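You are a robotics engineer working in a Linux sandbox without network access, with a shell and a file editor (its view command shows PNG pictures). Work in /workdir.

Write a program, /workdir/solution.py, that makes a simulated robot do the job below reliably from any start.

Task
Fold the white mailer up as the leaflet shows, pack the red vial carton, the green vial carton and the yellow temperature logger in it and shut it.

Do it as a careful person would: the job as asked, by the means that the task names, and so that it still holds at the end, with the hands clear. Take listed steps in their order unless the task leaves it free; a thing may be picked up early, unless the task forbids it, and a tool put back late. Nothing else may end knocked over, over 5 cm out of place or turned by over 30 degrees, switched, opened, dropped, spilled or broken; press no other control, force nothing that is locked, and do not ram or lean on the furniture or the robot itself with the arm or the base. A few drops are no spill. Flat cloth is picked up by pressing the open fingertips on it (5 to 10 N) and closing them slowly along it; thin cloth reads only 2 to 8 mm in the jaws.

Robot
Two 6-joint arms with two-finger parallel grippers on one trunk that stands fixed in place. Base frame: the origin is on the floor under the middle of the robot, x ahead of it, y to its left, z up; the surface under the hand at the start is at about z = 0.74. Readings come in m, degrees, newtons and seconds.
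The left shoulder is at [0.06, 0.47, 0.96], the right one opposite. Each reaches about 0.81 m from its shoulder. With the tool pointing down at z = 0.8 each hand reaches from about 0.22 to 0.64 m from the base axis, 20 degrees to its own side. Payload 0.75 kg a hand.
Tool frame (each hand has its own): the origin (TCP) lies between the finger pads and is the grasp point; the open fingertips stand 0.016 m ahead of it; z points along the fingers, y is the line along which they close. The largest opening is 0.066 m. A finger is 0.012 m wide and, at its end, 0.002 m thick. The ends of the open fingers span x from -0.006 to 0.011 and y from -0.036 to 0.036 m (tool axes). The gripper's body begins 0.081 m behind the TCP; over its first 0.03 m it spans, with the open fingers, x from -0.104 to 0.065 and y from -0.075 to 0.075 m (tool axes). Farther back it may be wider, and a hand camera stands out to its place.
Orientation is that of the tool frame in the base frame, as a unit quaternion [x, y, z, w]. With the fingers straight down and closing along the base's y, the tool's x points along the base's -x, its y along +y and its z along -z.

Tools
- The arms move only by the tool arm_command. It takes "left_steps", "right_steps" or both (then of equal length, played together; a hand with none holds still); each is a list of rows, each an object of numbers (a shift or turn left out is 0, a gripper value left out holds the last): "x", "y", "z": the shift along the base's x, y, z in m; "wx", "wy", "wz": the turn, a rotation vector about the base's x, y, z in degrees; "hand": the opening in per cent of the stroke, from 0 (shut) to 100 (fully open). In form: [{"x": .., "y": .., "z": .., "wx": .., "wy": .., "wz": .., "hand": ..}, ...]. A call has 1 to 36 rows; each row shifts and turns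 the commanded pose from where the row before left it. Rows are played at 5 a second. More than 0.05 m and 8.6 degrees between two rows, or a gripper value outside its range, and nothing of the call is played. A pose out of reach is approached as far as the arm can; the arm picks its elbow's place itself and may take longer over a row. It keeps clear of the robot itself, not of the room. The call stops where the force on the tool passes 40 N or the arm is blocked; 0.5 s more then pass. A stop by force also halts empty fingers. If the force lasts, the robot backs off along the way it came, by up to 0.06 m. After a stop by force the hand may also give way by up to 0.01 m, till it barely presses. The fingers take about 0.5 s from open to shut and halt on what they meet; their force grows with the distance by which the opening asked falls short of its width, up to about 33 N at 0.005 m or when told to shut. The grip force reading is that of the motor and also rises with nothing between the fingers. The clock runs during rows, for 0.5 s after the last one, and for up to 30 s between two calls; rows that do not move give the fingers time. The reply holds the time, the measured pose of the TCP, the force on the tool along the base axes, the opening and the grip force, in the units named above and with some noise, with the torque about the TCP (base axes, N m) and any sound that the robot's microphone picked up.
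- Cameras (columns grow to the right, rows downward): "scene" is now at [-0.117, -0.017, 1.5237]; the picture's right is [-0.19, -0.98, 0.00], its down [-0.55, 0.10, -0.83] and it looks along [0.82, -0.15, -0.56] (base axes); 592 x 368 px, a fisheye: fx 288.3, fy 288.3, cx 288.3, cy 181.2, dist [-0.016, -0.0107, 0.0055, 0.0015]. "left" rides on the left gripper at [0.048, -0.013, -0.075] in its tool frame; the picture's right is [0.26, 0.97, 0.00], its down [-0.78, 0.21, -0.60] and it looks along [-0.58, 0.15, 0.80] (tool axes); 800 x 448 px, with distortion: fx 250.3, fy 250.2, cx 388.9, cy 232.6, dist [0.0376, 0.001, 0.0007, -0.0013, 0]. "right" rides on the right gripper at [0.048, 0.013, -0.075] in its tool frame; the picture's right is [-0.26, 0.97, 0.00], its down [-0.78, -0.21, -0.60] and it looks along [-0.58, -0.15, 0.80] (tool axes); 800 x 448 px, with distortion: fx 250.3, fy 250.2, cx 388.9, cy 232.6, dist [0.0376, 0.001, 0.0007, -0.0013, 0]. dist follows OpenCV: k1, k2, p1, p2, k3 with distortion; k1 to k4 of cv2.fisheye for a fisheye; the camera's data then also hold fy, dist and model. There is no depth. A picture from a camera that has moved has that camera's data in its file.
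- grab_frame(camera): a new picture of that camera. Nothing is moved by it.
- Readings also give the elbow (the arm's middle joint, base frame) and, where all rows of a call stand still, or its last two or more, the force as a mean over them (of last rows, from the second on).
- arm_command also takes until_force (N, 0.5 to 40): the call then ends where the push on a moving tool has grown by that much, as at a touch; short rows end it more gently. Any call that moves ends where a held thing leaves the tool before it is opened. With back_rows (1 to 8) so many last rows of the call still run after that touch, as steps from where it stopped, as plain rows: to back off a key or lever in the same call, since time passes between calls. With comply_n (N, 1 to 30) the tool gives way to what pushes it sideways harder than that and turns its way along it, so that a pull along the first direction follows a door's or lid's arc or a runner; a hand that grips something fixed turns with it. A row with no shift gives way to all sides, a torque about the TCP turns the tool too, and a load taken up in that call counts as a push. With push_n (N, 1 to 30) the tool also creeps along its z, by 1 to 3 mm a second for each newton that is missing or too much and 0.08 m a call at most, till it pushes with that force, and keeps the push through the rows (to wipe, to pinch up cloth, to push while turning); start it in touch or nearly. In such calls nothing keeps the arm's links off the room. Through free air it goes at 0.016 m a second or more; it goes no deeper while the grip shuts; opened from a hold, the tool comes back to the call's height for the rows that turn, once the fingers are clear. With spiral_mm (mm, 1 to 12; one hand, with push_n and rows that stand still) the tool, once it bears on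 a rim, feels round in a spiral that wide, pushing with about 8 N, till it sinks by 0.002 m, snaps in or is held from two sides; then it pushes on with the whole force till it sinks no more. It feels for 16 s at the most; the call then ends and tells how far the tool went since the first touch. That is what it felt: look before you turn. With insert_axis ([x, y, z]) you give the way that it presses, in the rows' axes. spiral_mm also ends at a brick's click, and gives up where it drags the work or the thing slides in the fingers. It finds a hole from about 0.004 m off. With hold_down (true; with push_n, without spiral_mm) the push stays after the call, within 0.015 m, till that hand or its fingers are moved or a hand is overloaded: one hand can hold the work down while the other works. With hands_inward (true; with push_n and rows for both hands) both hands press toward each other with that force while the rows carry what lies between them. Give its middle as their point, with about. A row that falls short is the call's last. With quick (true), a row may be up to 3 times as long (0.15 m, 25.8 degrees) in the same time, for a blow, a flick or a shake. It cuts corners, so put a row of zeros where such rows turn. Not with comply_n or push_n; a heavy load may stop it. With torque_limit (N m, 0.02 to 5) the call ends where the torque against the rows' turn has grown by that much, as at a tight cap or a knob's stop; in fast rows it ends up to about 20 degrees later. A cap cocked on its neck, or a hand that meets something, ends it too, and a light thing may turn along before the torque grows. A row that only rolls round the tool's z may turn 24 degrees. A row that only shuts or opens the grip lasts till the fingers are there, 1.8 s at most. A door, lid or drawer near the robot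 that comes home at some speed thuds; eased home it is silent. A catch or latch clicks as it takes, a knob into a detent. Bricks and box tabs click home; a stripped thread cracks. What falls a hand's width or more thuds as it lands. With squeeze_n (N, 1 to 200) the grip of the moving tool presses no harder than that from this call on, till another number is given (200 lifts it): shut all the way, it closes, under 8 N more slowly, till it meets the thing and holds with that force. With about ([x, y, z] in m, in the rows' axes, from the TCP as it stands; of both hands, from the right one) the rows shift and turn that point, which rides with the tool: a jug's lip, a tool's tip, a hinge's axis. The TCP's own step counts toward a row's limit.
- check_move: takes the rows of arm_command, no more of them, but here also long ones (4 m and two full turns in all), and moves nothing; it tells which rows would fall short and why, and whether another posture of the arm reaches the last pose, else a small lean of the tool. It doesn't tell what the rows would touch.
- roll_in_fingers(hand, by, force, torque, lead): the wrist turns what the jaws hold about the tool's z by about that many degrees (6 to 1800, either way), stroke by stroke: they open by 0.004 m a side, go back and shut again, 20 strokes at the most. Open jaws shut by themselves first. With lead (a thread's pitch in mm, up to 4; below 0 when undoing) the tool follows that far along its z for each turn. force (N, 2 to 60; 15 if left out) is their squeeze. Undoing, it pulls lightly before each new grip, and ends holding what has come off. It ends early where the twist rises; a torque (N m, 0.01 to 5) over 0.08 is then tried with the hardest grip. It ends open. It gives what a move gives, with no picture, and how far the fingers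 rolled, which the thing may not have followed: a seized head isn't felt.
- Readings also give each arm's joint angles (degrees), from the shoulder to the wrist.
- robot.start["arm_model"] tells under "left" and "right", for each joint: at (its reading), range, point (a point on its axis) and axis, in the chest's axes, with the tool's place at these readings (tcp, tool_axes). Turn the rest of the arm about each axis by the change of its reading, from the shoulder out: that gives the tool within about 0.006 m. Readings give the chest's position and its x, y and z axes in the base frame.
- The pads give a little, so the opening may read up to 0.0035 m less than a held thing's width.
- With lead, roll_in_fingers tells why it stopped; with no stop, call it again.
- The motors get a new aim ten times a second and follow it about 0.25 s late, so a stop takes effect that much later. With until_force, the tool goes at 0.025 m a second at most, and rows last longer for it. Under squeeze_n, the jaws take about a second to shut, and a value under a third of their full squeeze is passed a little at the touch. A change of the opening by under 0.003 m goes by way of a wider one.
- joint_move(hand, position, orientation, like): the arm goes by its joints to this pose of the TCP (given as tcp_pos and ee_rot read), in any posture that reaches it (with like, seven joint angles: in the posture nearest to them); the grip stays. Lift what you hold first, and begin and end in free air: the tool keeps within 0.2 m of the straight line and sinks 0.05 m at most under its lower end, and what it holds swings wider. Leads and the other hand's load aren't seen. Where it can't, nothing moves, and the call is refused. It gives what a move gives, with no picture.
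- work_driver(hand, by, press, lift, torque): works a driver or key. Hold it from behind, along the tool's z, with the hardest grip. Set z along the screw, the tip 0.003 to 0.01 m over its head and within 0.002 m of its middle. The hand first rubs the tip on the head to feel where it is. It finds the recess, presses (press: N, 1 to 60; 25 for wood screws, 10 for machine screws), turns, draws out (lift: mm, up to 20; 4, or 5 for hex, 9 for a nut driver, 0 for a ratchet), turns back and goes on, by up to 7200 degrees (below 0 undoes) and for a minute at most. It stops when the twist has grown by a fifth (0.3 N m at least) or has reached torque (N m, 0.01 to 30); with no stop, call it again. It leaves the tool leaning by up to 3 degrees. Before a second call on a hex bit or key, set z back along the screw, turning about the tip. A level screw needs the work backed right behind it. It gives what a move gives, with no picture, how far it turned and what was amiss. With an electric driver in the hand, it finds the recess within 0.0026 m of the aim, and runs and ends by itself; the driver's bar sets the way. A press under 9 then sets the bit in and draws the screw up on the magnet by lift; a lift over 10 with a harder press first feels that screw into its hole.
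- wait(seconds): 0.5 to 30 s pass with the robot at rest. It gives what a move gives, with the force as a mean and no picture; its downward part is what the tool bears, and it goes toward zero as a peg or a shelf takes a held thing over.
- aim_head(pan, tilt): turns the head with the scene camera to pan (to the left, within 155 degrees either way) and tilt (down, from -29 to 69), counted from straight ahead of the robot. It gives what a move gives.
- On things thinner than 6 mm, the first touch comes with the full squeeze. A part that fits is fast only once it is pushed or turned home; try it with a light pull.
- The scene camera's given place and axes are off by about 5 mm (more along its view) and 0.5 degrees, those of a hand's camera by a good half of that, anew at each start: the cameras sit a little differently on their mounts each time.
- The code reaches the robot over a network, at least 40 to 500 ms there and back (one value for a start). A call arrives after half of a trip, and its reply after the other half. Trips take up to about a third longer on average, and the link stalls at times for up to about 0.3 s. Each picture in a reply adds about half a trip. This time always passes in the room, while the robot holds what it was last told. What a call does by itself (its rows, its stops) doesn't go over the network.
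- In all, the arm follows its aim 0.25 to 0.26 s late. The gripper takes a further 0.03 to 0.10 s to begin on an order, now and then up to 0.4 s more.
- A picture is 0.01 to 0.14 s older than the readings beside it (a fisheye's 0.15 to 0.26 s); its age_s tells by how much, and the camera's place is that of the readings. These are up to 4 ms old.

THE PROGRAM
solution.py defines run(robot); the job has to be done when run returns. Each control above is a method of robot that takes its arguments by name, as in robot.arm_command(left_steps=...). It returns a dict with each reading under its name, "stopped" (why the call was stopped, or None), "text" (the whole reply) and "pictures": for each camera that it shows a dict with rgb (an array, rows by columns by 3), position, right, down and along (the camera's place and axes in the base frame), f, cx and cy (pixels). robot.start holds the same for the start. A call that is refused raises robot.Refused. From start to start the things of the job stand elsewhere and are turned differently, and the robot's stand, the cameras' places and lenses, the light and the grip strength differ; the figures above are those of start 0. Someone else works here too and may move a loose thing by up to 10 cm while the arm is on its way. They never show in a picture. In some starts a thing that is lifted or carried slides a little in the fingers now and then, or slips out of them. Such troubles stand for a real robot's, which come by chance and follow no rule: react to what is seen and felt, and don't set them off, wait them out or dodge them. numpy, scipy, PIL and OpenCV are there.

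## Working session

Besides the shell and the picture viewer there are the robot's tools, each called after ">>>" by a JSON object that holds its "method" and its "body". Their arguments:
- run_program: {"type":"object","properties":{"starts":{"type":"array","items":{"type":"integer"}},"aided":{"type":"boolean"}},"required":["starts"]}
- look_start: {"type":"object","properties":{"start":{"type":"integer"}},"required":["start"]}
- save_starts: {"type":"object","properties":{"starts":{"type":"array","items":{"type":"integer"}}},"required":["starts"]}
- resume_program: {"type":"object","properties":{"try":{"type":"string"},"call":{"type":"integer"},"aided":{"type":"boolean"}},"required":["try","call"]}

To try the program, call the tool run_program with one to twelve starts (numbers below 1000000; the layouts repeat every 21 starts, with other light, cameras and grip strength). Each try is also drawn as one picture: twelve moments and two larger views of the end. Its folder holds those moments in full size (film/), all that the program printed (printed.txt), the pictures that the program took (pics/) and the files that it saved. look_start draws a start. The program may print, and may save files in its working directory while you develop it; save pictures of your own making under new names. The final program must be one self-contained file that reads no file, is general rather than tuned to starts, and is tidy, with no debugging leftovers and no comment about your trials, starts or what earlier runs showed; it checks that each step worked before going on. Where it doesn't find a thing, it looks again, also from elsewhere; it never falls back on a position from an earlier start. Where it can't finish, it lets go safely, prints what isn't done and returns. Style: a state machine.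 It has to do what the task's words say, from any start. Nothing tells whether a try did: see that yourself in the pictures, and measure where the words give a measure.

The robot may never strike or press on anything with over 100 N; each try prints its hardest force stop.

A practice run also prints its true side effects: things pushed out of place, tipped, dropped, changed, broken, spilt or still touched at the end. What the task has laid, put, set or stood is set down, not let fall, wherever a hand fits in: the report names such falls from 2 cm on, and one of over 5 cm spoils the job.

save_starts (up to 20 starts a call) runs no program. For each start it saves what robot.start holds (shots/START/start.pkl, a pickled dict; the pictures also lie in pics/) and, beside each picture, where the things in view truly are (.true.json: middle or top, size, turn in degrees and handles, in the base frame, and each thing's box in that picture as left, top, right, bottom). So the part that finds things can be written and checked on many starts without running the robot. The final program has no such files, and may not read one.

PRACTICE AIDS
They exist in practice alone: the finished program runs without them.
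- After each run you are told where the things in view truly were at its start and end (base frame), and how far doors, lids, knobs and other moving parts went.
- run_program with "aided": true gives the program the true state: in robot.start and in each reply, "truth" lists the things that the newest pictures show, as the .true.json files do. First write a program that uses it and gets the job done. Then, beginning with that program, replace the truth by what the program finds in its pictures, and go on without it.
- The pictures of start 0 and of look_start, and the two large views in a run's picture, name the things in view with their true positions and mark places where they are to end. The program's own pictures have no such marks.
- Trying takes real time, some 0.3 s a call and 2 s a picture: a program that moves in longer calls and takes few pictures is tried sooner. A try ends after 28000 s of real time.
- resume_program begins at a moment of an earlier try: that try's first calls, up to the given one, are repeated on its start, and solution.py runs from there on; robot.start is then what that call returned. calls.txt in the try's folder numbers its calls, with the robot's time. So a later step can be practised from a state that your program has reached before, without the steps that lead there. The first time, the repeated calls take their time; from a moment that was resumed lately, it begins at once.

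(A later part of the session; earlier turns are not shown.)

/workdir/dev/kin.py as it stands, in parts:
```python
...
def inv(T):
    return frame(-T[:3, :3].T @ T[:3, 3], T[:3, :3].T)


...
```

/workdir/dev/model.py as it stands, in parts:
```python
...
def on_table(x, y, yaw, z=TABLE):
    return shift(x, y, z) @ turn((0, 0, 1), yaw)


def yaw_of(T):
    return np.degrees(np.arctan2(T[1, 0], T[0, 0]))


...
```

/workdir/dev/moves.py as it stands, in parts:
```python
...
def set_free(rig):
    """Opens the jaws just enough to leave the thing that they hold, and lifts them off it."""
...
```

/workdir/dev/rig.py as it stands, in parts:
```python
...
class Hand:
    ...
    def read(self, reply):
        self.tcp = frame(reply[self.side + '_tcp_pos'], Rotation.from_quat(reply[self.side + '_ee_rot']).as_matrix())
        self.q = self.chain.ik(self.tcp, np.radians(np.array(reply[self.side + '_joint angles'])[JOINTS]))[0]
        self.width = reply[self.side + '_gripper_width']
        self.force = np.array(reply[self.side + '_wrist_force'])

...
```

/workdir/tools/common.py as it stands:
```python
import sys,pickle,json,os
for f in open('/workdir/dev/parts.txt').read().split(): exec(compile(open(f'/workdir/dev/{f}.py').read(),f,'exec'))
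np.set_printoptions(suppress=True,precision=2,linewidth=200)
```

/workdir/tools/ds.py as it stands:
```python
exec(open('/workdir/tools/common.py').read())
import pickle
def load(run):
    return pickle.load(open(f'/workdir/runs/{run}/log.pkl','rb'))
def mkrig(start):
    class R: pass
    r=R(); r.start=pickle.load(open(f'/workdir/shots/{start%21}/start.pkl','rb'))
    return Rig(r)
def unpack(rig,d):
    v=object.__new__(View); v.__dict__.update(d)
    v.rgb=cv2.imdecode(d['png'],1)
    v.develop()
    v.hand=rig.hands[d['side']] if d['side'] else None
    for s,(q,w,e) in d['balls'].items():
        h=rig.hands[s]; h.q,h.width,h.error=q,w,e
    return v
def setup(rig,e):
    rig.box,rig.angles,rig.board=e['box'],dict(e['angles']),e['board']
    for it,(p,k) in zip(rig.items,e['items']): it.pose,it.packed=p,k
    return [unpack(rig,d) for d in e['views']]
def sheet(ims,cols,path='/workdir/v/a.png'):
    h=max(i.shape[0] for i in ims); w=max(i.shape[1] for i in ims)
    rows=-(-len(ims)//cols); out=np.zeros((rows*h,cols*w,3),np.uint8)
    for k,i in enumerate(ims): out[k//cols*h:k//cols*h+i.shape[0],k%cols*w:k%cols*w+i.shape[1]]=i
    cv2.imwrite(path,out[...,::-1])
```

```bash
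cd /workdir; ls runs/089_start12/pics | awk -F_ '$1>=800 && $1<=870' | grep png | tr '\n' ' '; cat tools/mont.py | head -30; ls runs/089_start12/film; cat dev/model.py | head -75
```

```text
814_scene.png 815_left.png 816_right.png 825_scene.png 826_right.png 843_scene.png 844_left.png 863_scene.png 864_left.png 865_right.png 868_scene.png 869_left.png 870_right.png import cv2,numpy as np,glob,sys,os
# usage: mont.py rundir pattern/list cols scale
d=sys.argv[1]; sel=sys.argv[2]; cols=int(sys.argv[3]); sc=float(sys.argv[4])
f=sorted(glob.glob(d+'/pics/*.png'))
f=[n for n in f if not os.path.basename(n).startswith('000')]
if sel!='all':
    if sel in('left','right','scene'): f=[n for n in f if sel in os.path.basename(n)]
    else: f=[f[i] for i in eval(sel)]
W,H=int(800*sc),int(448*sc); a=[]
for n in f:
    im=cv2.imread(n)
    if 'scene' in n: im=im[120:300,140:460]
    else: im=im[::-1,::-1]
    im=cv2.resize(im,(W,H),interpolation=cv2.INTER_AREA if im.shape[1]>W else cv2.INTER_CUBIC)
    cv2.putText(im,os.path.basename(n)[:-4],(3,14),0,0.5,(0,255,255),1); a.append(im)
while len(a)%cols: a.append(a[0]*0)
cv2.imwrite('v/a.png',np.vstack([np.hstack(a[i:i+cols]) for i in range(0,len(a),cols)]))
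00_0s.png
01_169s.png
02_440s.png
03_632s.png
04_776s.png
05_919s.png
06_1052s.png
07_1168s.png
08_1251s.png
09_1307s.png
10_1383s.png
11_1467s.png


# ---------------------------------------------------------------- the mailer
# Its frame: origin on the table under the middle of the floor, x toward the lid, y left, z up.

CARD = 0.003
TABLE = 0.74
FACING = {'back': 1, 'front': -1}


def mirrored(half):
    return half + [(u, -v) for u, v in reversed(half)]


def build_panels():
    """name -> (parent, a point of the crease, its axis, outline), all as on the flat blank."""
    table = {'floor': (None, (0, 0), (1, 0), mirrored([(-54, 93), (54, 93)])),
             'front': ('floor', (-54, 0), (0, 1), mirrored([(-117, 90), (-54, 90)])),
             'back': ('floor', (54, 0), (0, -1), mirrored([(54, 90), (117, 90)])),
             'lid': ('back', (117, 0), (0, -1), mirrored([(117, 82), (221.5, 82)])),
             'tuck': ('lid', (221.5, 0), (0, -1),
                      mirrored([(221.5, 77.5), (258, 77.5), (268, 75), (275.5, 67), (277.5, 58)]))}
    ear = [(57, 90), (57, 135), (61, 139), (99.5, 139), (113.5, 114), (115, 90)]
    for s, side in ((1, 'left'), (-1, 'right')):
        for name, parent, v, shape in (
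                ('front ear', 'front', 90, [(-u, v) for u, v in reversed(ear)]),
                ('back ear', 'back', 90, ear),
                ('outer', 'floor', 93.2, [(-55, 93.2), (-55, 156.3), (55, 156.3), (55, 93.2)]),
                ('top', side + ' outer', 156.3, [(-51, 156.3), (-51, 163.1), (51, 163.1), (51, 156.3)]),
                ('inner', side + ' top', 163.1, [(-51, 163.1), (-48, 224), (48, 224), (51, 163.1)]),
                ('wing', 'lid', 82, [(120, 82), (125, 98), (135, 111), (148, 124), (164, 135.5), (196, 135.5),
                                     (215, 82)])):
            table[side + ' ' + name] = (parent, (0, s * v), (s, 0), [(a, s * b) for a, b in shape[::s]])
    return {name: (parent, np.r_[np.array(point) / 1000, CARD / 2], np.r_[axis, 0.0], np.array(shape) / 1000)
            for name, (parent, point, axis, shape) in table.items()}


PANELS = build_panels()
CREASES = list(PANELS)[1:]


def folded(name, angles):
    """Takes points of a panel from the flat blank to where they are with the creases at these angles."""
    parent, point, axis, _ = PANELS[name]
    if parent is None:
        return np.eye(4)
    return folded(parent, angles) @ turn(axis, angles.get(name, 0), point)


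def panel_grid(outline, spacing):
    """Points spread over a flat panel and round its rim."""
    low, high = outline.min(0), outline.max(0)
    grid = np.stack(np.meshgrid(*map(np.arange, low + spacing / 2, high, [spacing] * 2)), -1).reshape(-1, 2)
    inner = [p for p in grid if cv2.pointPolygonTest(np.float32(outline), tuple(p), False) > 0]
    rim = sample_edges([(a, b, 0) for a, b in zip(outline, np.roll(outline, -1, 0))], spacing)[0]
    points = np.vstack([outline, rim, *inner])
    return np.c_[points, np.full(len(points), CARD / 2)]


GRIDS = {name: panel_grid(panel[3], 0.012) for name, panel in PANELS.items()}


def blank_edges():
    """The flat blank's free edges and its slots."""
    runs = [[(277.5, 0), (277.5, 58), (275.5, 67), (268, 75), (258, 77.5), (224, 77.5)],
            [(214, 85), (196, 135.5), (164, 135.5), (148, 124), (135, 111), (125, 98)],
            [(114.8, 95), (113.5, 114), (99.5, 139), (62, 139)], [(55, 141), (55, 154)],
            [(50.7, 165), (48, 224), (40, 224)], [(14, 224), (-14, 224)], [(-40, 224), (-48, 224), (-50.7, 165)],
            [(-55, 154), (-55, 141)], [(-62, 139), (-99.5, 139), (-113.5, 114), (-114.8, 95)],
            [(-117, 88), (-117, 13)]]
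    runs += [[(u - 11.5, 89), (u + 11.5, 89), (u + 11.5, 84), (u - 11.5, 84), (u - 11.5, 89)] for u in (-27.5, 27.5)]
    segments = []
    for run in runs:
        for a, b in zip(run, run[1:]):
            du, dv = unit(np.subtract(b, a))
```

```bash
cd /workdir; python3 - <<'E'
import cv2,numpy as np
d='runs/089_start12/pics/'
a=[]
for n in ['863_scene','864_left','865_right','868_scene']:
    im=cv2.imread(d+n+'.png')
    if 'scene' in n: im=cv2.resize(im[130:260,190:420],(800,448),interpolation=cv2.INTER_CUBIC)
    else: im=cv2.resize(im[::-1,::-1][80:360,150:650],(800,448),interpolation=cv2.INTER_CUBIC)
    a.append(im)
cv2.imwrite('v/a.png',np.vstack([np.hstack(a[:2]),np.hstack(a[2:])]))
E
sed -n 812,822p runs/089_start12/calls.txt | cut -c1-200
```

```text
812 1222.3 s arm_command
813 1223.5 s arm_command
814 1224.6 s arm_command
815 1227.2 s arm_command
816 1229.8 s arm_command
817 1231.1 s arm_command
818 1232.1 s arm_command
819 1233.7 s arm_command
820 1237.3 s joint_move
821 1238.7 s joint_move
822 1240.2 s arm_command
```

View /workdir/v/a.png

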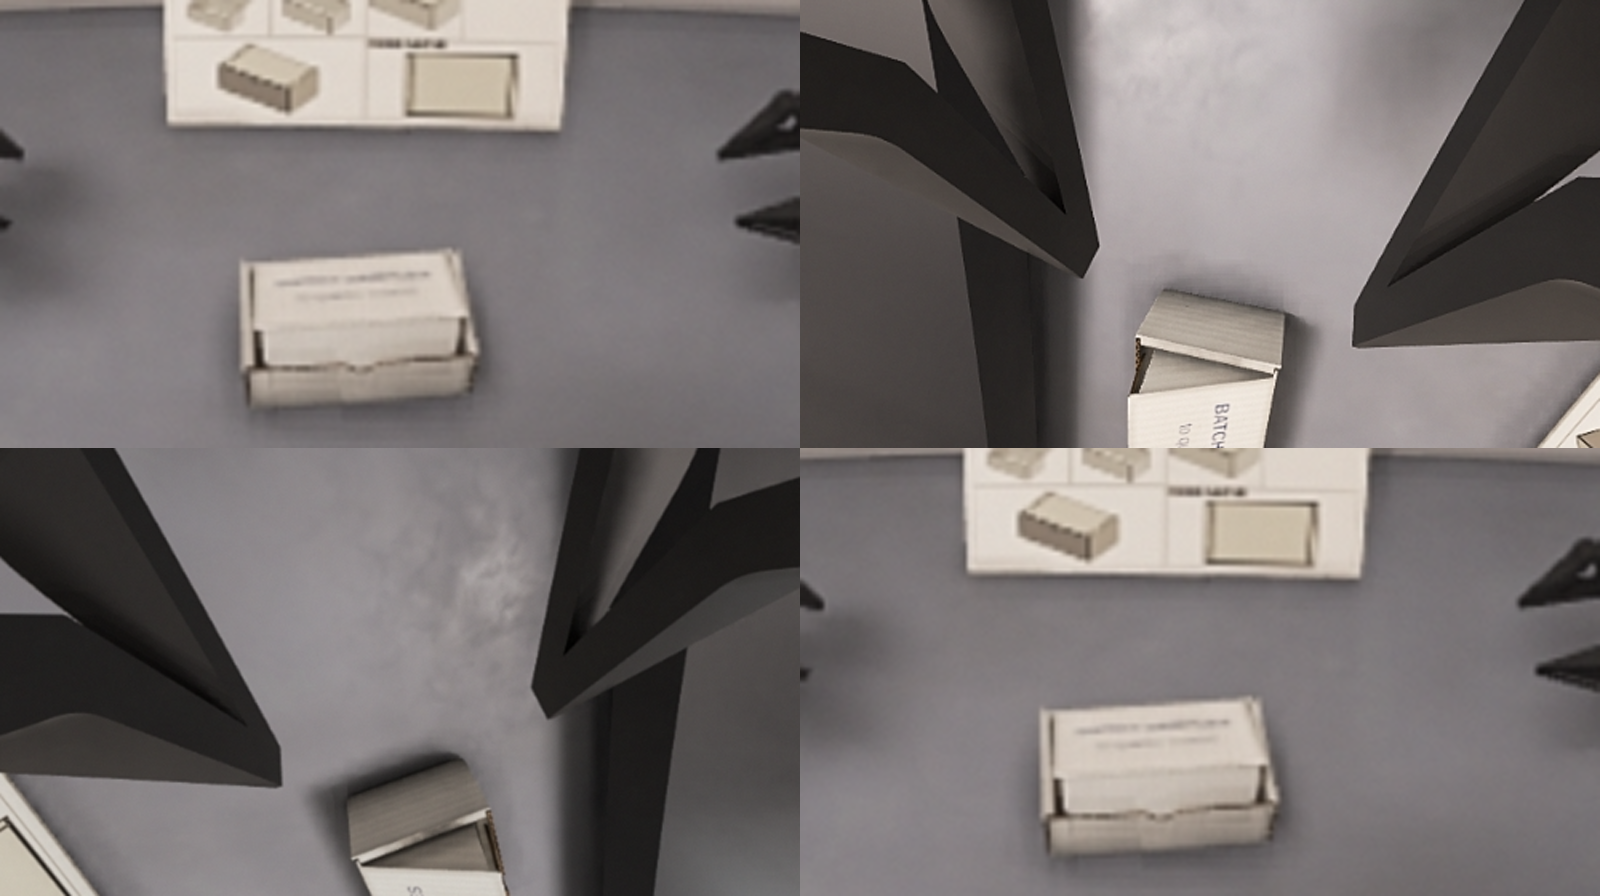

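```bash
cd /workdir; cat tools/ck.py | head -30; sed -n 1,198p dev/debug.py | grep -n "truth\|log" | head -30
```

```text
exec(open('/workdir/tools/ds.py').read())
def ck(path):
    class U(pickle.Unpickler):
        def persistent_load(s, n): return None if n == 'ROBOT' else globals()[n]
    return U(open('/workdir/runs/'+path+'.pkl','rb')).load()[1]
56:            for t in r.get('truth') or []: TRUTH[t['name'].replace('white mailer ', '')] = dict(t, n=s.n)
57:            odd = [l for l in r['text'].split('\n') if not l.startswith(('time:', 'left_', 'right_', 'chest ', 'head pan', 'taken', 'left joints allow', 'right joints allow', 'truth', 'stops so far'))]
104:                    items=[(i.pose, i.packed) for i in rig.items], truth={k: dict(t) for k, t in TRUTH.items()}, true=true_state(views[0].n - 1)))
185:            for t in robot.start.get('truth') or []: TRUTH[t['name'].replace('white mailer ', '')] = dict(t, n=0)
189:            c.n, rig, name, truth, troubled = U(io.BytesIO(base64.b64decode(RESUME))).load()
190:            TRUTH.update(truth)
198:        pickle.dump(dict(log=LOG, rows=ROWS, errors={s: h.error for s, h in rig.hands.items()}, arm=robot.start.get('arm_model')), open('log.pkl', 'wb'))
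```

```bash
cd /workdir; sed -n 1,135p dev/debug.py
```

```text
# ================================================================ dev only
import pickle, base64, io, sys as _sys, time as _time, traceback as _tb
np.set_printoptions(suppress=True, precision=1, linewidth=200)
RESUME = None
CHEAT = True
STOP_AT = None
MOST = 6
TROUBLES = []
NAMES = {'front wall': 'front', 'back wall': 'back', 'lid': 'lid', 'tuck flap': 'tuck'}
CENTRES = {'floor': (0, 0), 'front': (-0.0855, 0), 'back': (0.0855, 0), 'lid': (0.170, 0)}
for s_, n_ in ((1, 'left'), (-1, 'right')):
    NAMES.update({n_ + ' ' + a: n_ + ' ' + b for a, b in (('front ear', 'front ear'), ('back ear', 'back ear'), ('outer wall', 'outer'), ('wall top', 'top'), ('inner wall', 'inner'), ('lid wing', 'wing'))})
    CENTRES.update({n_ + ' outer': (0, s_ * 0.1247), n_ + ' top': (0, s_ * 0.1597), n_ + ' inner': (0, s_ * 0.1935)})
TRUTH, SHOWN, LOG, TRACE, ROWS = {}, {}, [], [], []
short = lambda n: n.replace('left ', 'L').replace('right ', 'R').replace('front ear', 'fe').replace('back ear', 'be')
I = lambda v: ','.join(f'{x:.0f}' for x in v)


def true_state(since):
    T = {n: t for n, t in TRUTH.items() if t['n'] > since}
    ang = {NAMES[n]: t['now'] for n, t in T.items() if 'now' in t and n in NAMES}
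    A, Bp = [], []
    known = lambda m: m == 'floor' or (m in ang and known(PANELS[m][0]))
    for n, t in T.items():
        m = 'floor' if n == 'white mailer' else NAMES.get(n)
        if m in CENTRES and 'centre' in t and known(m):
            A.append(apply(folded(m, ang), np.r_[CENTRES[m], 0.0015])[:2]); Bp.append(t['centre'][:2])
    M = T.get('white mailer')
    if M:
        for du in (-0.05, 0.05): A.append((du, 0)); Bp.append(apply(on_table(*M['centre'][:2], M['yaw'] + 90), (du, 0, 0))[:2])
    if len(A) < 2: return None, ang
    A, Bp = np.array(A), np.array(Bp)
    a, b = A - A.mean(0), Bp - Bp.mean(0)
    yaw = np.degrees(np.arctan2((a[:, 0] * b[:, 1] - a[:, 1] * b[:, 0]).sum(), (a * b).sum()))
    return on_table(*(Bp.mean(0) - turn(UP, yaw)[:2, :2] @ A.mean(0)), yaw), ang


def where():
    f, names = _sys._getframe(2), []
    while f:
        if f.f_code.co_name not in ('g', 'play', 'move', 'stroke', 'follow', 'command', 'jump', 'go', 'work', 'run', '<module>', '_run_code', '_run_module_as_main', '<listcomp>'): names.append(f.f_code.co_name)
        f = f.f_back
    return '/'.join(names[:2][::-1])


class Counted:
    def __init__(s, robot): s._r = robot; s.n = 0; s.start = robot.start; s.Refused = robot.Refused; s.rig = None
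    def __getattr__(s, k):
        f = getattr(s._r, k)
        def g(**kw):
            s.n += 1
            r = f(**kw)
            s.where = where()
            for t in r.get('truth') or []: TRUTH[t['name'].replace('white mailer ', '')] = dict(t, n=s.n)
            odd = [l for l in r['text'].split('\n') if not l.startswith(('time:', 'left_', 'right_', 'chest ', 'head pan', 'taken', 'left joints allow', 'right joints allow', 'truth', 'stops so far'))]
            if odd: note(f'<{s.n}> {s.where} ' + ' / '.join(odd)[:300])
            return r
        return g


def note(text, loud=False):
    TRACE.append(text)
    if loud: print(text)


_take, _look, _row_to, _track, _sight_item, _calibrate, _place_across, _Trouble = Rig.take, Rig.look, Hand.row_to, track, sight_item, calibrate, place_across, Trouble.__init__
def take(rig, reply):
    _take(rig, reply)
    n, s = rig.robot.n, ''
    for h in rig.hands.values():
        if rig.box is not None and np.abs(SHOWN.get(h.side, 0) - h.q).max() > 0.003:
            SHOWN[h.side] = h.q
            s += f" {h.side[0].upper()} {I((inv(rig.box) @ h.tip)[:3, 3] * 1e3)} off {I((inv(rig.box) @ h.tip - inv(rig.box) @ h.aimed)[:3, 3] * 1e3)} F {I(h.force)} w{h.width * 1e3:.1f}"
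    for name, t in TRUTH.items():
        if t['n'] == n:
            if 'now' in t and name in NAMES and abs(SHOWN.get(name, 0) - t['now']) >= 1.5:
                SHOWN[name] = t['now']; s += f" {short(NAMES[name])}={t['now']:.0f}"
            elif 'now' not in t and name not in ('inside', 'leaflet') and 'centre' in t:
                v = np.r_[np.array(t['centre']) * 1e3 - (0, 0, 740), t.get('yaw', 0), t.get('tilt', 0) or 0]
                d = np.abs(SHOWN.get(name, v + 5) - v)
                if d.max() > 1.9:
                    SHOWN[name] = v; s += f" [{name.split()[0]} {I(v)}]"
    note(f'{n} {rig.robot.where}{s}')
    return reply
def look(rig, hand=None):
    view = _look(rig, hand)
    view.n, view.balls = rig.robot.n, {s: (h.q, h.width, h.error) for s, h in rig.hands.items()}
    return view
def row_to(hand, goal, lead):
    return _row_to(hand, goal, lead)
Rig.take, Rig.look, Hand.row_to = take, look, row_to
STATE = ['']


def pack_view(v):
    d = {k: x for k, x in v.__dict__.items() if k not in ('rgb', 'pale', 'bright', 'hand', 'light', 'card')}
    return dict(d, png=cv2.imencode('.png', v.rgb)[1], side=v.hand.side if v.hand else None)


def entry(rig, kind, views, **more):
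    LOG.append(dict(more, kind=kind, state=STATE[0], where=where(), views=[pack_view(v) for v in views], box=rig.box, angles=dict(rig.angles), board=rig.board,
                    items=[(i.pose, i.packed) for i in rig.items], truth={k: dict(t) for k, t in TRUTH.items()}, true=true_state(views[0].n - 1)))
    return LOG[-1]


def true_item(item):
    t = TRUTH[item.name]
    return on_table(*t['centre'][:2], t['yaw'])


def track(rig, views, loose=()):
    e = entry(rig, 'track', views, loose=loose)
    (B, ang), before, q = e['true'], rig.box, 0
    try: q = _track(rig, views, loose)
    finally:
        e['got'] = rig.box, dict(rig.angles); rig.sights = None
        d = inv(before) @ rig.box
        s = f"  #{len(LOG) - 1} q{q:.2f} box {I(rig.box[:2, 3] * 1e3)},{yaw_of(rig.box):.0f} moved {I(d[:2, 3] * 1e3)},{yaw_of(d):.0f} " + ' '.join(f'{short(n)}={rig.angles[n]:.0f}' for n in loose)
        if B is not None:
            d = inv(B) @ rig.box
            s += f" ERR {I(d[:2, 3] * 1e3)},{yaw_of(d):.1f} " + ' '.join(f'{short(n)}:{rig.angles[n] - a:+.0f}' for n, a in ang.items() if abs(rig.angles[n] - a) > 4)
        note(s)


def sight_item(rig, item, hand):
    looks, before = [], item.pose
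    def spy(h=None): looks.append(Rig.look(rig, h)); return looks[-1]
    rig.look = spy
    try: sure = _sight_item(rig, item, hand)
    finally:
        del rig.look
        entry(rig, 'item', looks, item=item.name)
    d = inv(true_item(item)) @ item.pose if item.name in TRUTH else np.eye(4)
```

```bash
cd /workdir; cat > tools/packed.py <<'E'
exec(open('/workdir/tools/ds.py').read())
import sys
for r in sys.argv[1:]:
    L=pickle.load(open(f'/workdir/runs/{r}/log.pkl','rb'))['log']
    es=[e for e in L if e['state']=='logger' and e['kind']=='track']
    if not es: continue
    e=es[-1]; B=e['true'][0] if e['true'][0] is not None else e['box']
    s=r+' '
    for n,t in e['truth'].items():
        if 'carton' in n or 'logger' in n:
            P=inv(B)@on_table(*t['centre'][:2],t['yaw'])
            y=(yaw_of(P)+90)%180-90
            half=(32 if 'carton' in n else 30)*abs(np.sin(np.radians(y)))+(16 if 'carton' in n else 18)*np.cos(np.radians(y))
            s+=f"{n[:3]} u{P[0,3]*1e3:.0f} v{P[1,3]*1e3:.0f} y{y:.0f} face {abs(P[1,3]*1e3)+half:.0f} z{t['centre'][2]*1e3-740:.0f}| "
    s+=' '.join(f"{n.replace('lid wing','')}={t['now']:.0f}" for n,t in e['truth'].items() if 'wing' in n or n in('lid','tuck flap'))
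    es=[e for e in L if e['state']=='shut' and e['kind']=='track']
    if len(es)>2: s+=' -> '+' '.join(f"{n.replace('lid wing','')}={t['now']:.0f}" for n,t in es[2]['truth'].items() if 'wing' in n or n in('lid',))
    print(s)
E
python3 tools/packed.py $(ls runs | grep "^08[49]_start")
```

```text
084_start0 red u-82 v335 y-90 face 367 z16| gre u156 v332 y-90 face 364 z16| yel u2 v-1 y1 face 20 z12| right =90 lid=-44 left =90 tuck flap=57 -> right =90 lid=91 left =90
084_start1 red u-91 v334 y-89 face 366 z16| gre u161 v322 y1 face 338 z16| yel u-5 v-0 y1 face 19 z12| right =90 lid=-49 tuck flap=57 left =90 -> right =89 lid=91 left =90
084_start10 red u-116 v317 y2 face 335 z16| gre u135 v335 y-89 face 368 z16| yel u2 v-4 y0 face 22 z12| right =90 lid=-50 left =90 tuck flap=56 -> right =89 lid=7 left =90
084_start2 red u-87 v334 y90 face 366 z16| gre u167 v323 y-0 face 339 z16| yel u2 v-1 y-0 face 19 z12| right =90 lid=-46 tuck flap=58 left =90 -> right =90 lid=93 left =90
084_start3 red u-78 v333 y-90 face 365 z16| gre u162 v329 y-90 face 361 z16| yel u3 v-0 y0 face 18 z12| left =91 lid=-49 tuck flap=55 right =90 -> left =91 lid=91 right =90
084_start4 red u-83 v337 y-90 face 369 z16| gre u156 v335 y89 face 368 z16| yel u-3 v-2 y1 face 21 z12| right =90 lid=-50 left =89 tuck flap=56 -> right =90 lid=91 left =89
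084_start5 red u-105 v320 y-0 face 336 z16| gre u166 v321 y-0 face 337 z16| yel u123 v-461 y53 face 496 z9| right =91 left =91 lid=-51 tuck flap=57
084_start6 red u-109 v316 y0 face 332 z16| gre u159 v321 y0 face 337 z16| yel u-139 v-423 y-82 face 455 z9| right =91 lid=-42 tuck flap=58 left =91
084_start8 red u-78 v336 y89 face 368 z16| gre u159 v335 y89 face 368 z16| yel u1 v-3 y0 face 21 z12| right =91 lid=-48 left =91 tuck flap=57 -> right =91 lid=90 left =91
084_start9 red u-82 v336 y89 face 368 z16| gre u155 v333 y-90 face 365 z16| yel u-3 v-0 y1 face 19 z12| lid=-48 right =89 left =90 tuck flap=56
089_start12 red u3 v-65 y6 face 84 z19| gre u4 v52 y-9 face 73 z19| yel u-1 v-5 y1 face 23 z12| right =90 lid=-49 tuck flap=58 left =91 -> right =89 lid=64 left =91
089_start13 red u-2 v-55 y4 face 73 z19| gre u3 v55 y-6 face 74 z19| yel u1 v-0 y1 face 19 z12| right =91 lid=-51 tuck flap=57 left =91 -> right =91 lid=92 left =91
089_start14 red u6 v-55 y7 face 75 z19| gre u4 v54 y-9 face 75 z19| yel u-1 v-1 y1 face 19 z12| right =90 lid=-46 tuck flap=54 left =90 -> right =90 lid=93 left =90
089_start15 red u-1 v-55 y6 face 74 z19| gre u-4 v65 y-0 face 81 z19| yel u1 v2 y1 face 20 z12| right =90 lid=-46 left =90 tuck flap=54 -> right =89 lid=65 left =90
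089_start16 red u1 v-67 y1 face 84 z19| gre u5 v50 y-3 face 67 z19| yel u-109 v-403 y0 face 421 z9| right =90 lid=-48 tuck flap=58 left =90
089_start17 red u-4 v-55 y5 face 74 z19| gre u2 v53 y-7 face 73 z19| yel u1 v-1 y0 face 19 z12| right =90 lid=-45 tuck flap=56 left =90 -> right =90 lid=93 left =90
089_start18 red u-6 v-60 y8 face 80 z19| gre u-2 v50 y-4 face 68 z19| yel u0 v-5 y0 face 23 z12| left =89 lid=-47 tuck flap=57 right =89 -> left =90 lid=92 right =89
089_start19 red u3 v-55 y8 face 75 z19| gre u0 v56 y-7 face 76 z19| yel u-1 v1 y1 face 19 z12| right =91 lid=-49 left =91 tuck flap=57 -> right =91 lid=92 left =91
089_start20 red u1 v-57 y7 face 77 z19| gre u4 v59 y-16 face 83 z19| yel u-0 v-2 y0 face 20 z12| left =91 tuck flap=57 lid=-46 right =90 -> left =90 lid=64 right =90
089_start30 red u1 v-58 y6 face 77 z19| gre u3 v56 y-7 face 76 z19| yel u4 v-2 y-0 face 21 z12| right =90 lid=-49 left =90 tuck flap=57 -> right =90 lid=90 left =90
089_start31 red u5 v-61 y13 face 84 z19| gre u0 v52 y-5 face 71 z19| yel u0 v-3 y0 face 21 z12| left =90 right =90 lid=-42 tuck flap=54 -> left =90 right =90 lid=30
```

```bash
cd /workdir; for s in 12 15 16 31 20 13; do echo "--- $s"; n=$(grep -n "make_room" runs/089_start$s/trace.txt | head -1 | cut -d: -f1); sed -n "$((n-4)),$((n+24))p" runs/089_start$s/trace.txt | grep -v "travel\|watch" | cut -c1-200; done; grep -n "def place_across" -A28 dev/track.py
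```

```text
--- 12
  # across green 38.32579726411237
  # across red v -40.57083834522376
  # across green 38.32579726411237
736 part_cartons/make_room L 24,252,201 off -1,0,1 F 4,-1,-4 w66.0 R 6,-1,52 off -1,-0,-3 F 1,4,4 w0.0
737 make_room/settle R 6,-4,47 off -1,-3,-8 F 8,15,-3 w0.0
738 make_room/descend L 25,252,201 off -1,0,1 F 3,-1,-4 w66.0 R 6,-4,28 off -1,-3,-5 F -3,-4,4 w0.0
739 descend/settle L 25,252,201 off -1,0,1 F 3,-1,-4 w66.0 R 5,-3,29 off -2,-2,-4 F 0,-2,-4 w0.0
740 descend/settle R 8,-1,33 off 1,0,-0 F -4,-6,-4 w0.0
741 make_room/descend R 8,-1,19 off 1,0,-2 F 1,4,4 w0.0
742 make_room/descend R 7,-1,14 off -0,-0,-2 F 2,3,3 w0.0
743 make_room/descend R 6,-3,9 off -1,-1,-2 F 2,4,5 w0.0
744 part_cartons/make_room R 4,-1,8 off -3,-1,-5 F -5,-10,1 w44.1 [white 360,-3,1,-84,0] [red 366,-58,19,-169,0] [green 357,48,19,177,0]
745 make_room/grip R 3,-1,9 off -4,-1,-4 F -6,-13,1 w25.0
746 part_cartons/make_room L 25,252,202 off -1,0,2 F 2,-0,-3 w66.0 R -5,-1,87 off -4,-1,-10 F -0,-2,-7 w25.0
  #64 q0.87 box 363,-5,6 moved 0,-2,0  ERR 4,-2,0.0 Rtop:-13 Rinner:+13 Lwing:+4
  # across red v -52.40034597817648
  # across green 49.56538563714914
  #65 item yello sure=True moved 3 ERR -6,5,-0
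756 pick_up/descend R -12,-465,25 off 2,-1,-1 F 3,1,4 w56.0
757 descend/settle R -16,-464,24 off -3,0,-3 F 10,-0,-7 w56.0
--- 15
  # across green 39.71654010164747
  # across red v -37.59350072807623
  # across green 39.71654010164747
672 part_cartons/make_room R 7,0,51 off 0,-1,-4 F 2,5,4 w0.0
673 make_room/settle R 6,-2,51 off -1,-3,-4 F 5,7,-3 w0.0
674 make_room/descend R 6,1,28 off -1,0,-5 F -0,2,3 w0.0
675 descend/settle R 7,-1,26 off -0,-2,-7 F 7,13,-4 w0.0
676 descend/settle R 7,-0,27 off -0,-1,-6 F -1,-3,-6 w0.0
677 make_room/descend R 6,0,19 off -1,-1,-2 F 3,4,4 w0.0
678 make_room/descend R 5,-2,10 off -2,-3,-6 F -3,-7,4 w0.0
679 make_room/descend R 5,-1,7 off -2,-2,-4 F -5,-10,9 w0.0
680 part_cartons/make_room L -10,262,201 off -2,2,1 F 4,-1,-3 w65.9 R 7,-1,7 off -0,-1,-6 F 8,16,-5 w44.1 [white 364,-8,1,-92,0] [red 361,-64,19,-176,0] [green 359,45,19,-8,0]
681 make_room/grip R 7,-2,7 off -0,-2,-6 F 5,8,-5 w25.0
682 part_cartons/make_room R -3,-0,87 off -2,-0,-10 F -1,-3,-6 w25.0
  #58 q0.93 box 369,-10,-2 moved 1,1,0  ERR 6,-1,-0.0 Rtop:-14 Rinner:+14 Linner:+12 Ltop:-11
  # across red v -52.74567843090193
  # across green 56.465585061579254
  #59 item yello sure=True moved 2 ERR -0,3,-0
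693 pick_up/descend L -10,260,202 off -2,1,2 F 2,0,-3 w65.9 R 17,-457,26 off -0,0,-1 F -8,-0,4 w55.8
694 pick_up/descend L -11,260,203 off -2,2,2 F 2,0,-1 w65.9 R 18,-460,15 off 2,-0,0 F 4,1,4 w55.8
--- 16
  # across green 36.97334958471893
  # across red v -39.7583021554074
  # across green 36.97334958471893
666 part_cartons/make_room R 6,-3,50 off -1,-1,-5 F 2,4,2 w0.0
667 make_room/settle R 6,-3,47 off -1,-2,-8 F 8,15,-3 w0.0
668 make_room/descend R 6,-1,30 off -1,-0,-3 F 2,3,4 w0.0
669 descend/settle R 5,-4,26 off -2,-3,-7 F -7,-12,2 w0.0
670 descend/settle R 7,-3,29 off -0,-1,-5 F -1,-4,-4 w0.0
671 make_room/descend R 7,-3,16 off -0,-2,-5 F -0,0,5 w0.0
672 make_room/descend L 1,261,201 off -1,0,1 F 4,-1,-4 w65.7 R 7,-4,12 off -0,-2,-4 F 0,2,4 w0.0
673 make_room/descend R 7,-3,11 off 0,-2,-0 F -1,-1,8 w0.0
674 part_cartons/make_room R 7,-2,11 off 0,-2,-2 F -7,-15,5 w44.1 [white 371,0,1,-89,0] [red 376,-67,19,3,0] [green 373,41,19,-1,0]
675 make_room/grip R 6,-1,11 off -1,-1,-2 F -6,-12,4 w25.1 [red 376,-69,19,3,0] Rtop=89
676 part_cartons/make_room R -4,-1,87 off -4,-1,-10 F 0,-1,-7 w25.2 [white 370,-2,1,-88,0]
  #56 q0.90 box 371,-4,1 moved 1,7,1  ERR 1,-2,-0.2 Rtop:-9 Rinner:+10
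  # across red v -67.26514140628998
  # across green 43.66204801014572
!! the cartons leave no room between them
== logger @682 t1023
683 back_off/resume
684 back_off/resume R -9,-296,201 off -0,-0,-1 F -0,0,-2 w65.7
  #57 q0.89 box 371,-4,1 moved 0,0,-0 lid=-48 tuck=59 Louter=88 Lwing=89 Router=90 Rwing=101 ERR 1,-2,-0.3 Rtop:-9 Rinner:+10 Rwing:+11
  #58 q0.90 box 371,-4,1 moved -0,-0,0  ERR 1,-2,-0.2 Rtop:-9 Rinner:+10 Rwing:+11
--- 31
  # across green 40.55720053872551
  # across red v -40.1366206141347
  # across green 40.55720053872551
694 part_cartons/make_room R 7,1,52 off 0,0,-3 F 2,4,4 w0.0
695 make_room/settle R 7,-2,49 off -0,-2,-6 F 7,14,-2 w0.0
696 make_room/descend R 9,-2,30 off 2,-2,-3 F -1,-2,4 w0.0
697 descend/settle L -16,260,201 off -3,1,1 F 4,-1,-4 w65.6 R 8,-0,28 off 1,-0,-5 F 8,13,-3 w0.0
698 descend/settle L -16,260,201 off -3,1,2 F 4,-1,-3 w65.6 R 6,-2,28 off -1,-2,-5 F 10,15,-6 w0.0
699 make_room/descend R 5,-2,16 off -2,-2,-5 F -4,-6,4 w0.0
700 make_room/descend R 6,-0,12 off -1,-0,-4 F 0,1,4 w0.0
701 make_room/descend L -17,261,200 off -3,1,1 F 5,0,-5 w65.6 R 6,0,8 off -1,-0,-3 F 3,4,4 w0.0
702 part_cartons/make_room R 4,-3,7 off -3,-3,-6 F 8,14,-4 w43.7 [red 360,-64,19,2,0] [green 362,41,19,172,0]
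703 make_room/grip R 4,-4,7 off -3,-4,-6 F -1,1,-5 w24.7
704 part_cartons/make_room R -3,-3,89 off -2,-3,-8 F 0,-0,-7 w24.7
  #60 q0.85 box 364,-12,-3 moved 0,-1,0  ERR 6,-0,-0.2 Rtop:-7 Rinner:+7
  # across red v -56.77422732309395
  # across green 49.91601452873184
  #61 item yello sure=True moved 3 ERR 5,-4,0
714 pick_up/descend R 60,-453,24 off -1,-1,-2 F 4,0,4 w56.0
715 descend/settle R 60,-451,25 off -1,1,-1 F -3,-1,-6 w56.0
--- 20
  # across green 39.51688945886304
  # across red v -39.036552972676304
  # across green 39.51688945886304
784 part_cartons/make_room R 6,-0,51 off -1,-1,-4 F 2,2,4 w0.3
785 make_room/settle R 7,-1,53 off -0,-1,-2 F 0,1,-3 w0.3
786 make_room/descend R 6,-2,28 off -1,-2,-5 F -2,-4,5 w0.3
787 descend/settle R 6,-1,28 off -1,-1,-5 F 5,8,-2 w0.3
788 descend/settle R 8,-1,28 off 1,-1,-5 F 7,14,-5 w0.3
789 make_room/descend R 9,-2,19 off 2,-2,-2 F 2,3,4 w0.3
790 make_room/descend R 8,-2,13 off 1,-2,-3 F 1,2,4 w0.3
791 make_room/descend R 9,-2,8 off 2,-3,-3 F 1,0,5 w0.3
792 part_cartons/make_room R 6,-5,7 off -1,-5,-6 F 1,3,-4 w44.6 [red 369,-70,19,-171,0] [green 368,36,19,177,0]
793 make_room/grip
794 part_cartons/make_room R -3,-1,86 off -3,-1,-11 F -1,-1,-7 w25.2
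  #67 q0.90 box 364,-14,1 moved -0,-1,-0  ERR -3,-1,-0.0 Rtop:-13 Rinner:+14 Ltop:-14 Linner:+14
  # across red v -51.80086533057435
  # across green 49.71962329440458
  #68 item yello sure=True moved 3 ERR 1,-1,0
804 pick_up/descend L 6,264,199 off -1,-0,0 F 0,-1,-1 w65.8 R 72,-456,26 off 1,-1,-1 F 3,0,4 w56.1
805 descend/settle R 69,-456,23 off -2,-1,-3 F 10,-1,-5 w56.1
806 descend/settle R 70,-455,25 off -1,-0,-1 F -3,-0,-6 w56.1
--- 13
  # across green 39.222722455657504
  # across red v -41.686291236712215
  # across green 39.222722455657504
699 part_cartons/make_room R 6,-3,52 off -1,-2,-3 F -1,-2,3 w0.0
700 make_room/settle L -2,264,201 off -2,1,1 F 6,-1,-4 w65.8 R 7,-1,51 off 0,0,-4 F 6,8,-3 w0.0
701 make_room/descend R 6,-1,30 off -1,1,-3 F 2,3,4 w0.0
702 descend/settle L -2,264,201 off -2,1,1 F 4,-2,-4 w65.8 R 6,-3,28 off -1,-2,-5 F 7,12,-4 w0.0
703 descend/settle R 6,-4,28 off -1,-2,-5 F -3,-2,-5 w0.0
704 make_room/descend R 7,-2,18 off 0,-1,-3 F 1,4,4 w0.0
705 make_room/descend R 7,-2,14 off 0,-1,-2 F 2,4,4 w0.0
706 make_room/descend R 7,-3,8 off 0,-1,-3 F -0,-0,4 w0.0
707 part_cartons/make_room R 5,-2,9 off -2,-2,-4 F -5,-12,2 w43.5 [white 360,-20,1,-91,0] [red 357,-72,19,-180,0] [green 364,34,19,173,0]
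708 make_room/grip R 5,-1,9 off -2,-1,-4 F -7,-12,3 w24.6
709 part_cartons/make_room R -2,-2,86 off -2,-2,-11 F 0,-1,-7 w24.6
  #61 q0.89 box 364,-16,0 moved 0,-2,0  ERR 4,4,0.8 Rtop:-12 Rinner:+13 Lwing:+9
  # across red v -50.33559207590907
  # across green 54.146865062837485
  #62 item yello sure=True moved 3 ERR 12,3,2
719 pick_up/descend R 95,-454,25 off 0,-2,-1 F 4,-0,4 w56.0
720 descend/settle R 93,-453,25 off -1,-1,-1 F 12,-1,-4 w56.0
721 descend/settle R 93,-452,25 off -1,1,-1 F 4,0,-3 w56.0
330:def place_across(rig, item, view):
331-    """How far to the left of the mailer's middle a thing lies in it (mm), seen from the head; or None."""
332-    patch = coloured(view, item, label=False)
333-    if patch:
334-        points = apply(inv(rig.box), view.on_plane(patch[0], TABLE + CARD + item.size[2]))
335-        low, high = np.percentile(points[:, 1], (3, 97))
336-        if in_mailer(rig, patch[1]) and high - low < item.size[1] + 0.012:
337-            return 500 * (low + high)
338-    return None
```

```bash
cd /workdir; for s in 12 15 31 20; do echo "--- $s"; n=$(grep -n "^== shut" runs/089_start$s/trace.txt | head -1 | cut -d: -f1); sed -n "$((n-24)),$((n))p" runs/089_start$s/trace.txt | grep -v "travel\|watch" | sed 's/ L [-0-9,]* off [-0-9,]* F [-0-9,]* w[0-9.]*//' | cut -c1-200; done; grep -n "def settle" -B42 -A22 dev/rig.py
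```

```text
--- 12
  #65 item yello sure=True moved 3 ERR -6,5,-0
756 pick_up/descend R -12,-465,25 off 2,-1,-1 F 3,1,4 w56.0
757 descend/settle R -16,-464,24 off -3,0,-3 F 10,-0,-7 w56.0
758 descend/settle R -16,-464,24 off -3,-0,-2 F -0,0,-6 w56.0
759 pick_up/descend R -16,-464,13 off 1,-0,-1 F 4,0,5 w56.0
760 pick_up/descend R -17,-464,9 off 0,-0,-1 F 2,0,5 w56.0
761 pick_up/descend R -18,-464,4 off 0,-0,-1 F 4,1,5 w56.0
762 pick_up/grip [yellow 389,-466,9,-179,0]
763 pack/carry R -15,-152,86 off -15,-151,-1 F -7,-9,1 w35.0 [yellow 361,-158,89,6,1]
764 pack/carry R 0,-5,81 off 0,-4,-6 F -8,-14,1 w35.0 [yellow 361,-10,83,7,1]
765 carry/descend R 1,-4,29 off 1,-2,-2 F 1,3,4 w35.0 [yellow 363,-10,30,6,1]
766 descend/settle R 0,-1,30 off 0,0,-1 F -2,-4,-4 w35.0 [yellow 361,-7,31,7,1]
767 descend/settle R -1,-2,28 off -1,-0,-3 F 8,14,-5 w35.0 [yellow 360,-7,29,7,1]
768 carry/descend R -3,-5,13 off -3,-4,-6 F -5,-11,4 w35.0 [yellow 358,-12,14,7,1]
769 carry/descend R -3,-4,11 off -3,-2,-3 F -4,-6,6 w35.0 [yellow 359,-10,12,7,1]
770 carry/descend R -2,-3,11 off -2,-2,2 F -6,-13,11 w35.0
771 set_free/grip R -3,-3,7 off -3,-1,-2 F -5,-10,6 w41.9 [red 369,-68,19,-168,0]
772 carry/set_free R -4,-3,24 off -4,-2,-10 F -1,-2,-7 w42.0 [white 359,-5,1,-84,0]
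773 carry/set_free R -9,-1,83 off -2,1,-10 F 3,4,-5 w42.0
  #66 q0.89 box 363,-6,6 moved -0,-1,0  ERR 4,-2,0.1 Rtop:-13 Rinner:+13 Lwing:+4
  # across yello -5.158056871736037
== shut @779 t1167
--- 15
  # across green 56.465585061579254
  #59 item yello sure=True moved 2 ERR -0,3,-0
693 pick_up/descend R 17,-457,26 off -0,0,-1 F -8,-0,4 w55.8
694 pick_up/descend R 18,-460,15 off 2,-0,0 F 4,1,4 w55.8
695 pick_up/descend R 18,-461,10 off 2,-0,0 F 4,2,4 w55.8
696 pick_up/descend R 17,-463,5 off 2,-1,0 F 4,1,5 w55.8
697 pick_up/grip [yellow 370,-472,9,-117,0]
698 pack/carry R -1,-2,81 off -1,-4,-6 F -8,-15,0 w35.0 [yellow 365,-10,81,-2,1]
699 carry/descend R 1,0,27 off 1,-1,-4 F 2,5,4 w35.0 [yellow 367,-7,28,-2,1]
700 descend/settle R -0,-2,26 off -0,-3,-5 F 7,12,-3 w35.0 [yellow 366,-9,27,-1,2]
701 descend/settle R -1,2,28 off -1,-0,-3 F -2,-4,-5 w35.0 [yellow 365,-6,28,-1,1]
702 carry/descend R -3,-0,14 off -3,-2,-5 F -2,-4,3 w35.0 [yellow 364,-8,15,-1,1]
703 carry/descend R -2,-0,12 off -2,-2,-2 F -6,-11,9 w35.0 [yellow 364,-8,12,-1,1]
704 carry/descend R -1,1,11 off -1,-1,2 F -6,-10,11 w35.0 [yellow 365,-6,12,-1,0]
705 set_free/grip R -2,2,7 off -2,-0,-2 F -1,-1,7 w42.1 [green 361,56,19,-2,0]
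706 carry/set_free R -6,-1,23 off -6,-3,-11 F -1,-3,-6 w42.3
707 carry/set_free R -10,-0,83 off -2,-2,-11 F -2,-4,-7 w42.3
  #60 q0.91 box 369,-10,-2 moved -0,0,0  ERR 6,-1,0.0 Rtop:-14 Rinner:+14 Linner:+12 Ltop:-11 tuck:-6
  # across yello 3.237574298866253
== shut @713 t965
--- 31
  #61 item yello sure=True moved 3 ERR 5,-4,0
714 pick_up/descend R 60,-453,24 off -1,-1,-2 F 4,0,4 w56.0
715 descend/settle R 60,-451,25 off -1,1,-1 F -3,-1,-6 w56.0
716 descend/settle R 60,-451,26 off -1,1,-1 F -2,-0,-7 w56.0
717 pick_up/descend R 59,-452,14 off 1,0,-1 F 4,1,4 w56.0
718 pick_up/descend R 57,-452,10 off 0,0,-0 F 4,1,4 w56.0
719 pick_up/descend R 55,-452,6 off -0,0,1 F 4,-1,4 w56.0
720 pick_up/grip R 54,-452,4 off -1,0,-1 F -0,-0,5 w35.3 [yellow 388,-465,9,0,0]
721 pack/carry R -17,-110,86 off -17,-106,-1 F -6,-10,0 w35.3 [yellow 337,-119,90,177,0]
722 pack/carry R -2,-6,83 off -2,-2,-4 F -9,-16,-0 w35.3 [yellow 358,-16,87,177,0]
723 carry/descend R 0,-6,28 off 0,-2,-3 F 1,2,4 w35.3 [yellow 361,-16,33,177,0]
724 descend/settle R 0,-4,28 off 0,-1,-3 F 1,2,-4 w35.3 [yellow 361,-14,33,177,0]
725 descend/settle R -2,-5,28 off -2,-1,-3 F 7,14,-6 w35.3 [yellow 358,-15,32,177,0]
726 carry/descend R -2,-5,16 off -2,-1,-3 F 3,2,4 w35.3 [yellow 358,-15,21,177,0]
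727 carry/descend R -2,-4,11 off -2,-1,-3 F 2,3,3 w35.3 [yellow 359,-15,15,177,0]
728 carry/descend R -2,-4,8 off -2,-1,-1 F 1,2,7 w35.3 [yellow 359,-14,12,177,0]
729 set_free/grip R -3,-5,5 off -3,-2,-4 F -2,-3,3 w42.4 [white 359,-12,1,-93,0] [red 361,-73,19,10,0]
730 carry/set_free R -4,-5,28 off -4,-1,-6 F 3,4,-6 w42.4
731 carry/set_free R -10,-7,83 off -3,-4,-10 F -0,-3,-6 w42.4
  #62 q0.84 box 364,-13,-3 moved 0,-1,0  ERR 6,-0,-0.2 Rtop:-7 Rinner:+7 tuck:-6
  # across yello -2.4495127800128955
== shut @737 t1120
--- 20
  #68 item yello sure=True moved 3 ERR 1,-1,0
804 pick_up/descend R 72,-456,26 off 1,-1,-1 F 3,0,4 w56.1
805 descend/settle R 69,-456,23 off -2,-1,-3 F 10,-1,-5 w56.1
806 descend/settle R 70,-455,25 off -1,-0,-1 F -3,-0,-6 w56.1
807 pick_up/descend R 69,-455,13 off 1,-0,-1 F 4,-0,5 w56.1
808 pick_up/descend R 68,-456,9 off 1,-0,-1 F 3,-1,5 w56.1
809 pick_up/descend R 67,-455,4 off 1,-0,-1 F 5,-1,8 w56.1
810 pick_up/grip R 67,-455,4 off 1,-0,-1 F -2,-1,12 w35.1 [yellow 442,-470,9,-180,0]
811 pack/carry R -17,-129,85 off -17,-128,-2 F -6,-9,1 w35.0 [yellow 354,-143,91,1,1]
812 pack/carry R -2,-4,83 off -2,-3,-4 F -8,-14,0 w35.0 [yellow 366,-17,89,2,1]
813 carry/descend R 1,-2,28 off 1,-1,-3 F 2,3,4 w35.0 [yellow 369,-16,34,1,1]
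814 descend/settle R -1,-2,27 off -1,-1,-4 F 6,8,-4 w35.0 [yellow 367,-15,34,2,1]
815 descend/settle R -2,-2,27 off -2,-1,-4 F -1,-4,-6 w35.0
816 carry/descend R -1,-1,16 off -1,-0,-3 F 1,3,4 w35.0 [yellow 367,-14,22,2,1]
817 carry/descend R -1,-1,11 off -1,-0,-3 F 1,2,4 w35.0 [yellow 367,-14,17,2,1]
818 carry/descend R -1,-1,6 off -1,-0,-3 F 0,2,6 w35.0 [yellow 366,-14,12,2,1]
819 set_free/grip R -1,-2,6 off -1,-1,-3 F 5,10,1 w42.3 [green 369,47,19,166,0]
820 carry/set_free R -4,-3,23 off -4,-2,-11 F 0,1,-6 w42.3
821 carry/set_free R -10,-2,82 off -3,-1,-11 F 0,-2,-7 w42.3
  #69 q0.89 box 364,-13,1 moved 0,1,-0  ERR -2,-1,-0.1 Rtop:-13 Rinner:+14 Ltop:-14 Linner:+14
  # across yello -2.7319702610516865
== shut @827 t1230
361-        for hand in paths:
362-            before, after = hand.push, np.array((push or {}).get(hand, (0, 0, 0)), float)
363-            for i, q in enumerate(goals[hand]):
364-                hand.push = before + (after - before) * min(1, (i + 1) / min(count, 3))
365-                rows[hand].append(hand.row_along(q))
366-        for hand, width in (opening or {}).items():
367-            told = before = hand.opening
368-            for i, row in enumerate(rows[hand]):
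369-                now = before + (width - before) * (i + 1) / count
370-                if i + 1 == count or min(abs(now - told), abs(width - now)) > 0.0035:
371-                    row['hand'], told = percent(now), now
372-            hand.opening = width
373-        self.play(rows, **options)
374-        self.settle(list(paths), settle)
375-
376-    def follow(self, hand, steps):
377-        """One row for each (fingertip pose, push)."""
378-        rows = []
379-        for tip, push in steps:
380-            hand.push = np.array(push, float)
381-            rows.append(hand.row_along(hand.joints_for(tip, hand.goal)[0]))
382-        self.play({hand: rows})
383-
384-    def stroke(self, hand, keys, speed=0.04, spin=30):
385-        """Takes one hand through (fingertip pose, opening, push) keys, all three changing together."""
386-        rows, last, told = [], (hand.aimed, hand.opening, hand.push), hand.opening
387-        for key in keys:
388-            d, angle = gap(last[0], key[0])
389-            count = max(1, round(5 * max((d + abs(key[1] - last[1]) / 2) / speed, angle / spin)))
390-            for t in np.arange(1, count + 1) / count:
391-                q, miss = hand.joints_for(blend(last[0], key[0], t), hand.goal)
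392-                if miss > 0.003:
393-                    raise Trouble(f'the {hand.side} hand cannot reach {np.round(key[0][:3, 3], 3)}')
394-                hand.push = (1 - t) * np.array(last[2], float) + t * np.array(key[2], float)
395-                rows.append(hand.row_along(q))
396-                width = (1 - t) * last[1] + t * key[1]
397-                if abs(width - told) > 0.0032 or (width == 0 < told):
398-                    rows[-1]['hand'], told = percent(width), width
399-            last = key
400-        hand.opening = told
401-        self.play({hand: rows})
402-
403:    def settle(self, hands, tries=2, within=0.001):
404-        """Corrects for what the friction has left between goal and reading."""
405-        for _ in range(tries):
406-            rows = {}
407-            for hand in hands:
408-                off = gap(hand.tip, hand.aimed)
409-                if off[0] > within or off[1] > 1.0:
410-                    e = hand.goal - hand.q
411-                    edge = np.where(e > 0, np.maximum(LEAD[1], hand.lead), np.minimum(LEAD[0], hand.lead))
412-                    near = np.abs(edge - hand.lead) < np.radians(0.25)
413-                    lead = np.where(near, hand.lead + e, edge)
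414-                    lead = np.where(np.abs(e) < np.radians(0.07), hand.lead, lead)
415-                    rows[hand] = [hand.row_to(hand.goal, np.clip(lead, LEAD[0] - 0.015, LEAD[1] + 0.015)), {}]
416-            if not rows:
417-                return
418-            self.play(rows)
419-
420-    def grip(self, widths, **options):
421-        for hand, width in widths.items():
422-            hand.opening = width
423-        self.play({hand: [{'hand': percent(width)}, {}] for hand, width in widths.items()}, **options)
424-
425-    def look(self, hand=None):
```

```bash
cd /workdir
cp solution.py old/solution_089.py; cat > solution.py <<'E'
import numpy as np
def show(tag, r):
    print(tag, 'w', r['right_gripper_width'], 'g', r['right_grasp_force'], np.round(r['right_tcp_pos'], 4), [(t['name'][:3], np.round(np.array(t['centre']) * 1e3, 1).tolist(), t.get('yaw')) for t in r.get('truth', []) if 'carton' in t['name'] or 'logger' in t['name']])
def run(robot):
    show('start', robot.start)
    for w in (33, 37, 41):
        r = robot.arm_command(right_steps=[{'hand': w / 0.66}, {}])
        show(w, r)
E
```

```text
(no output)
```

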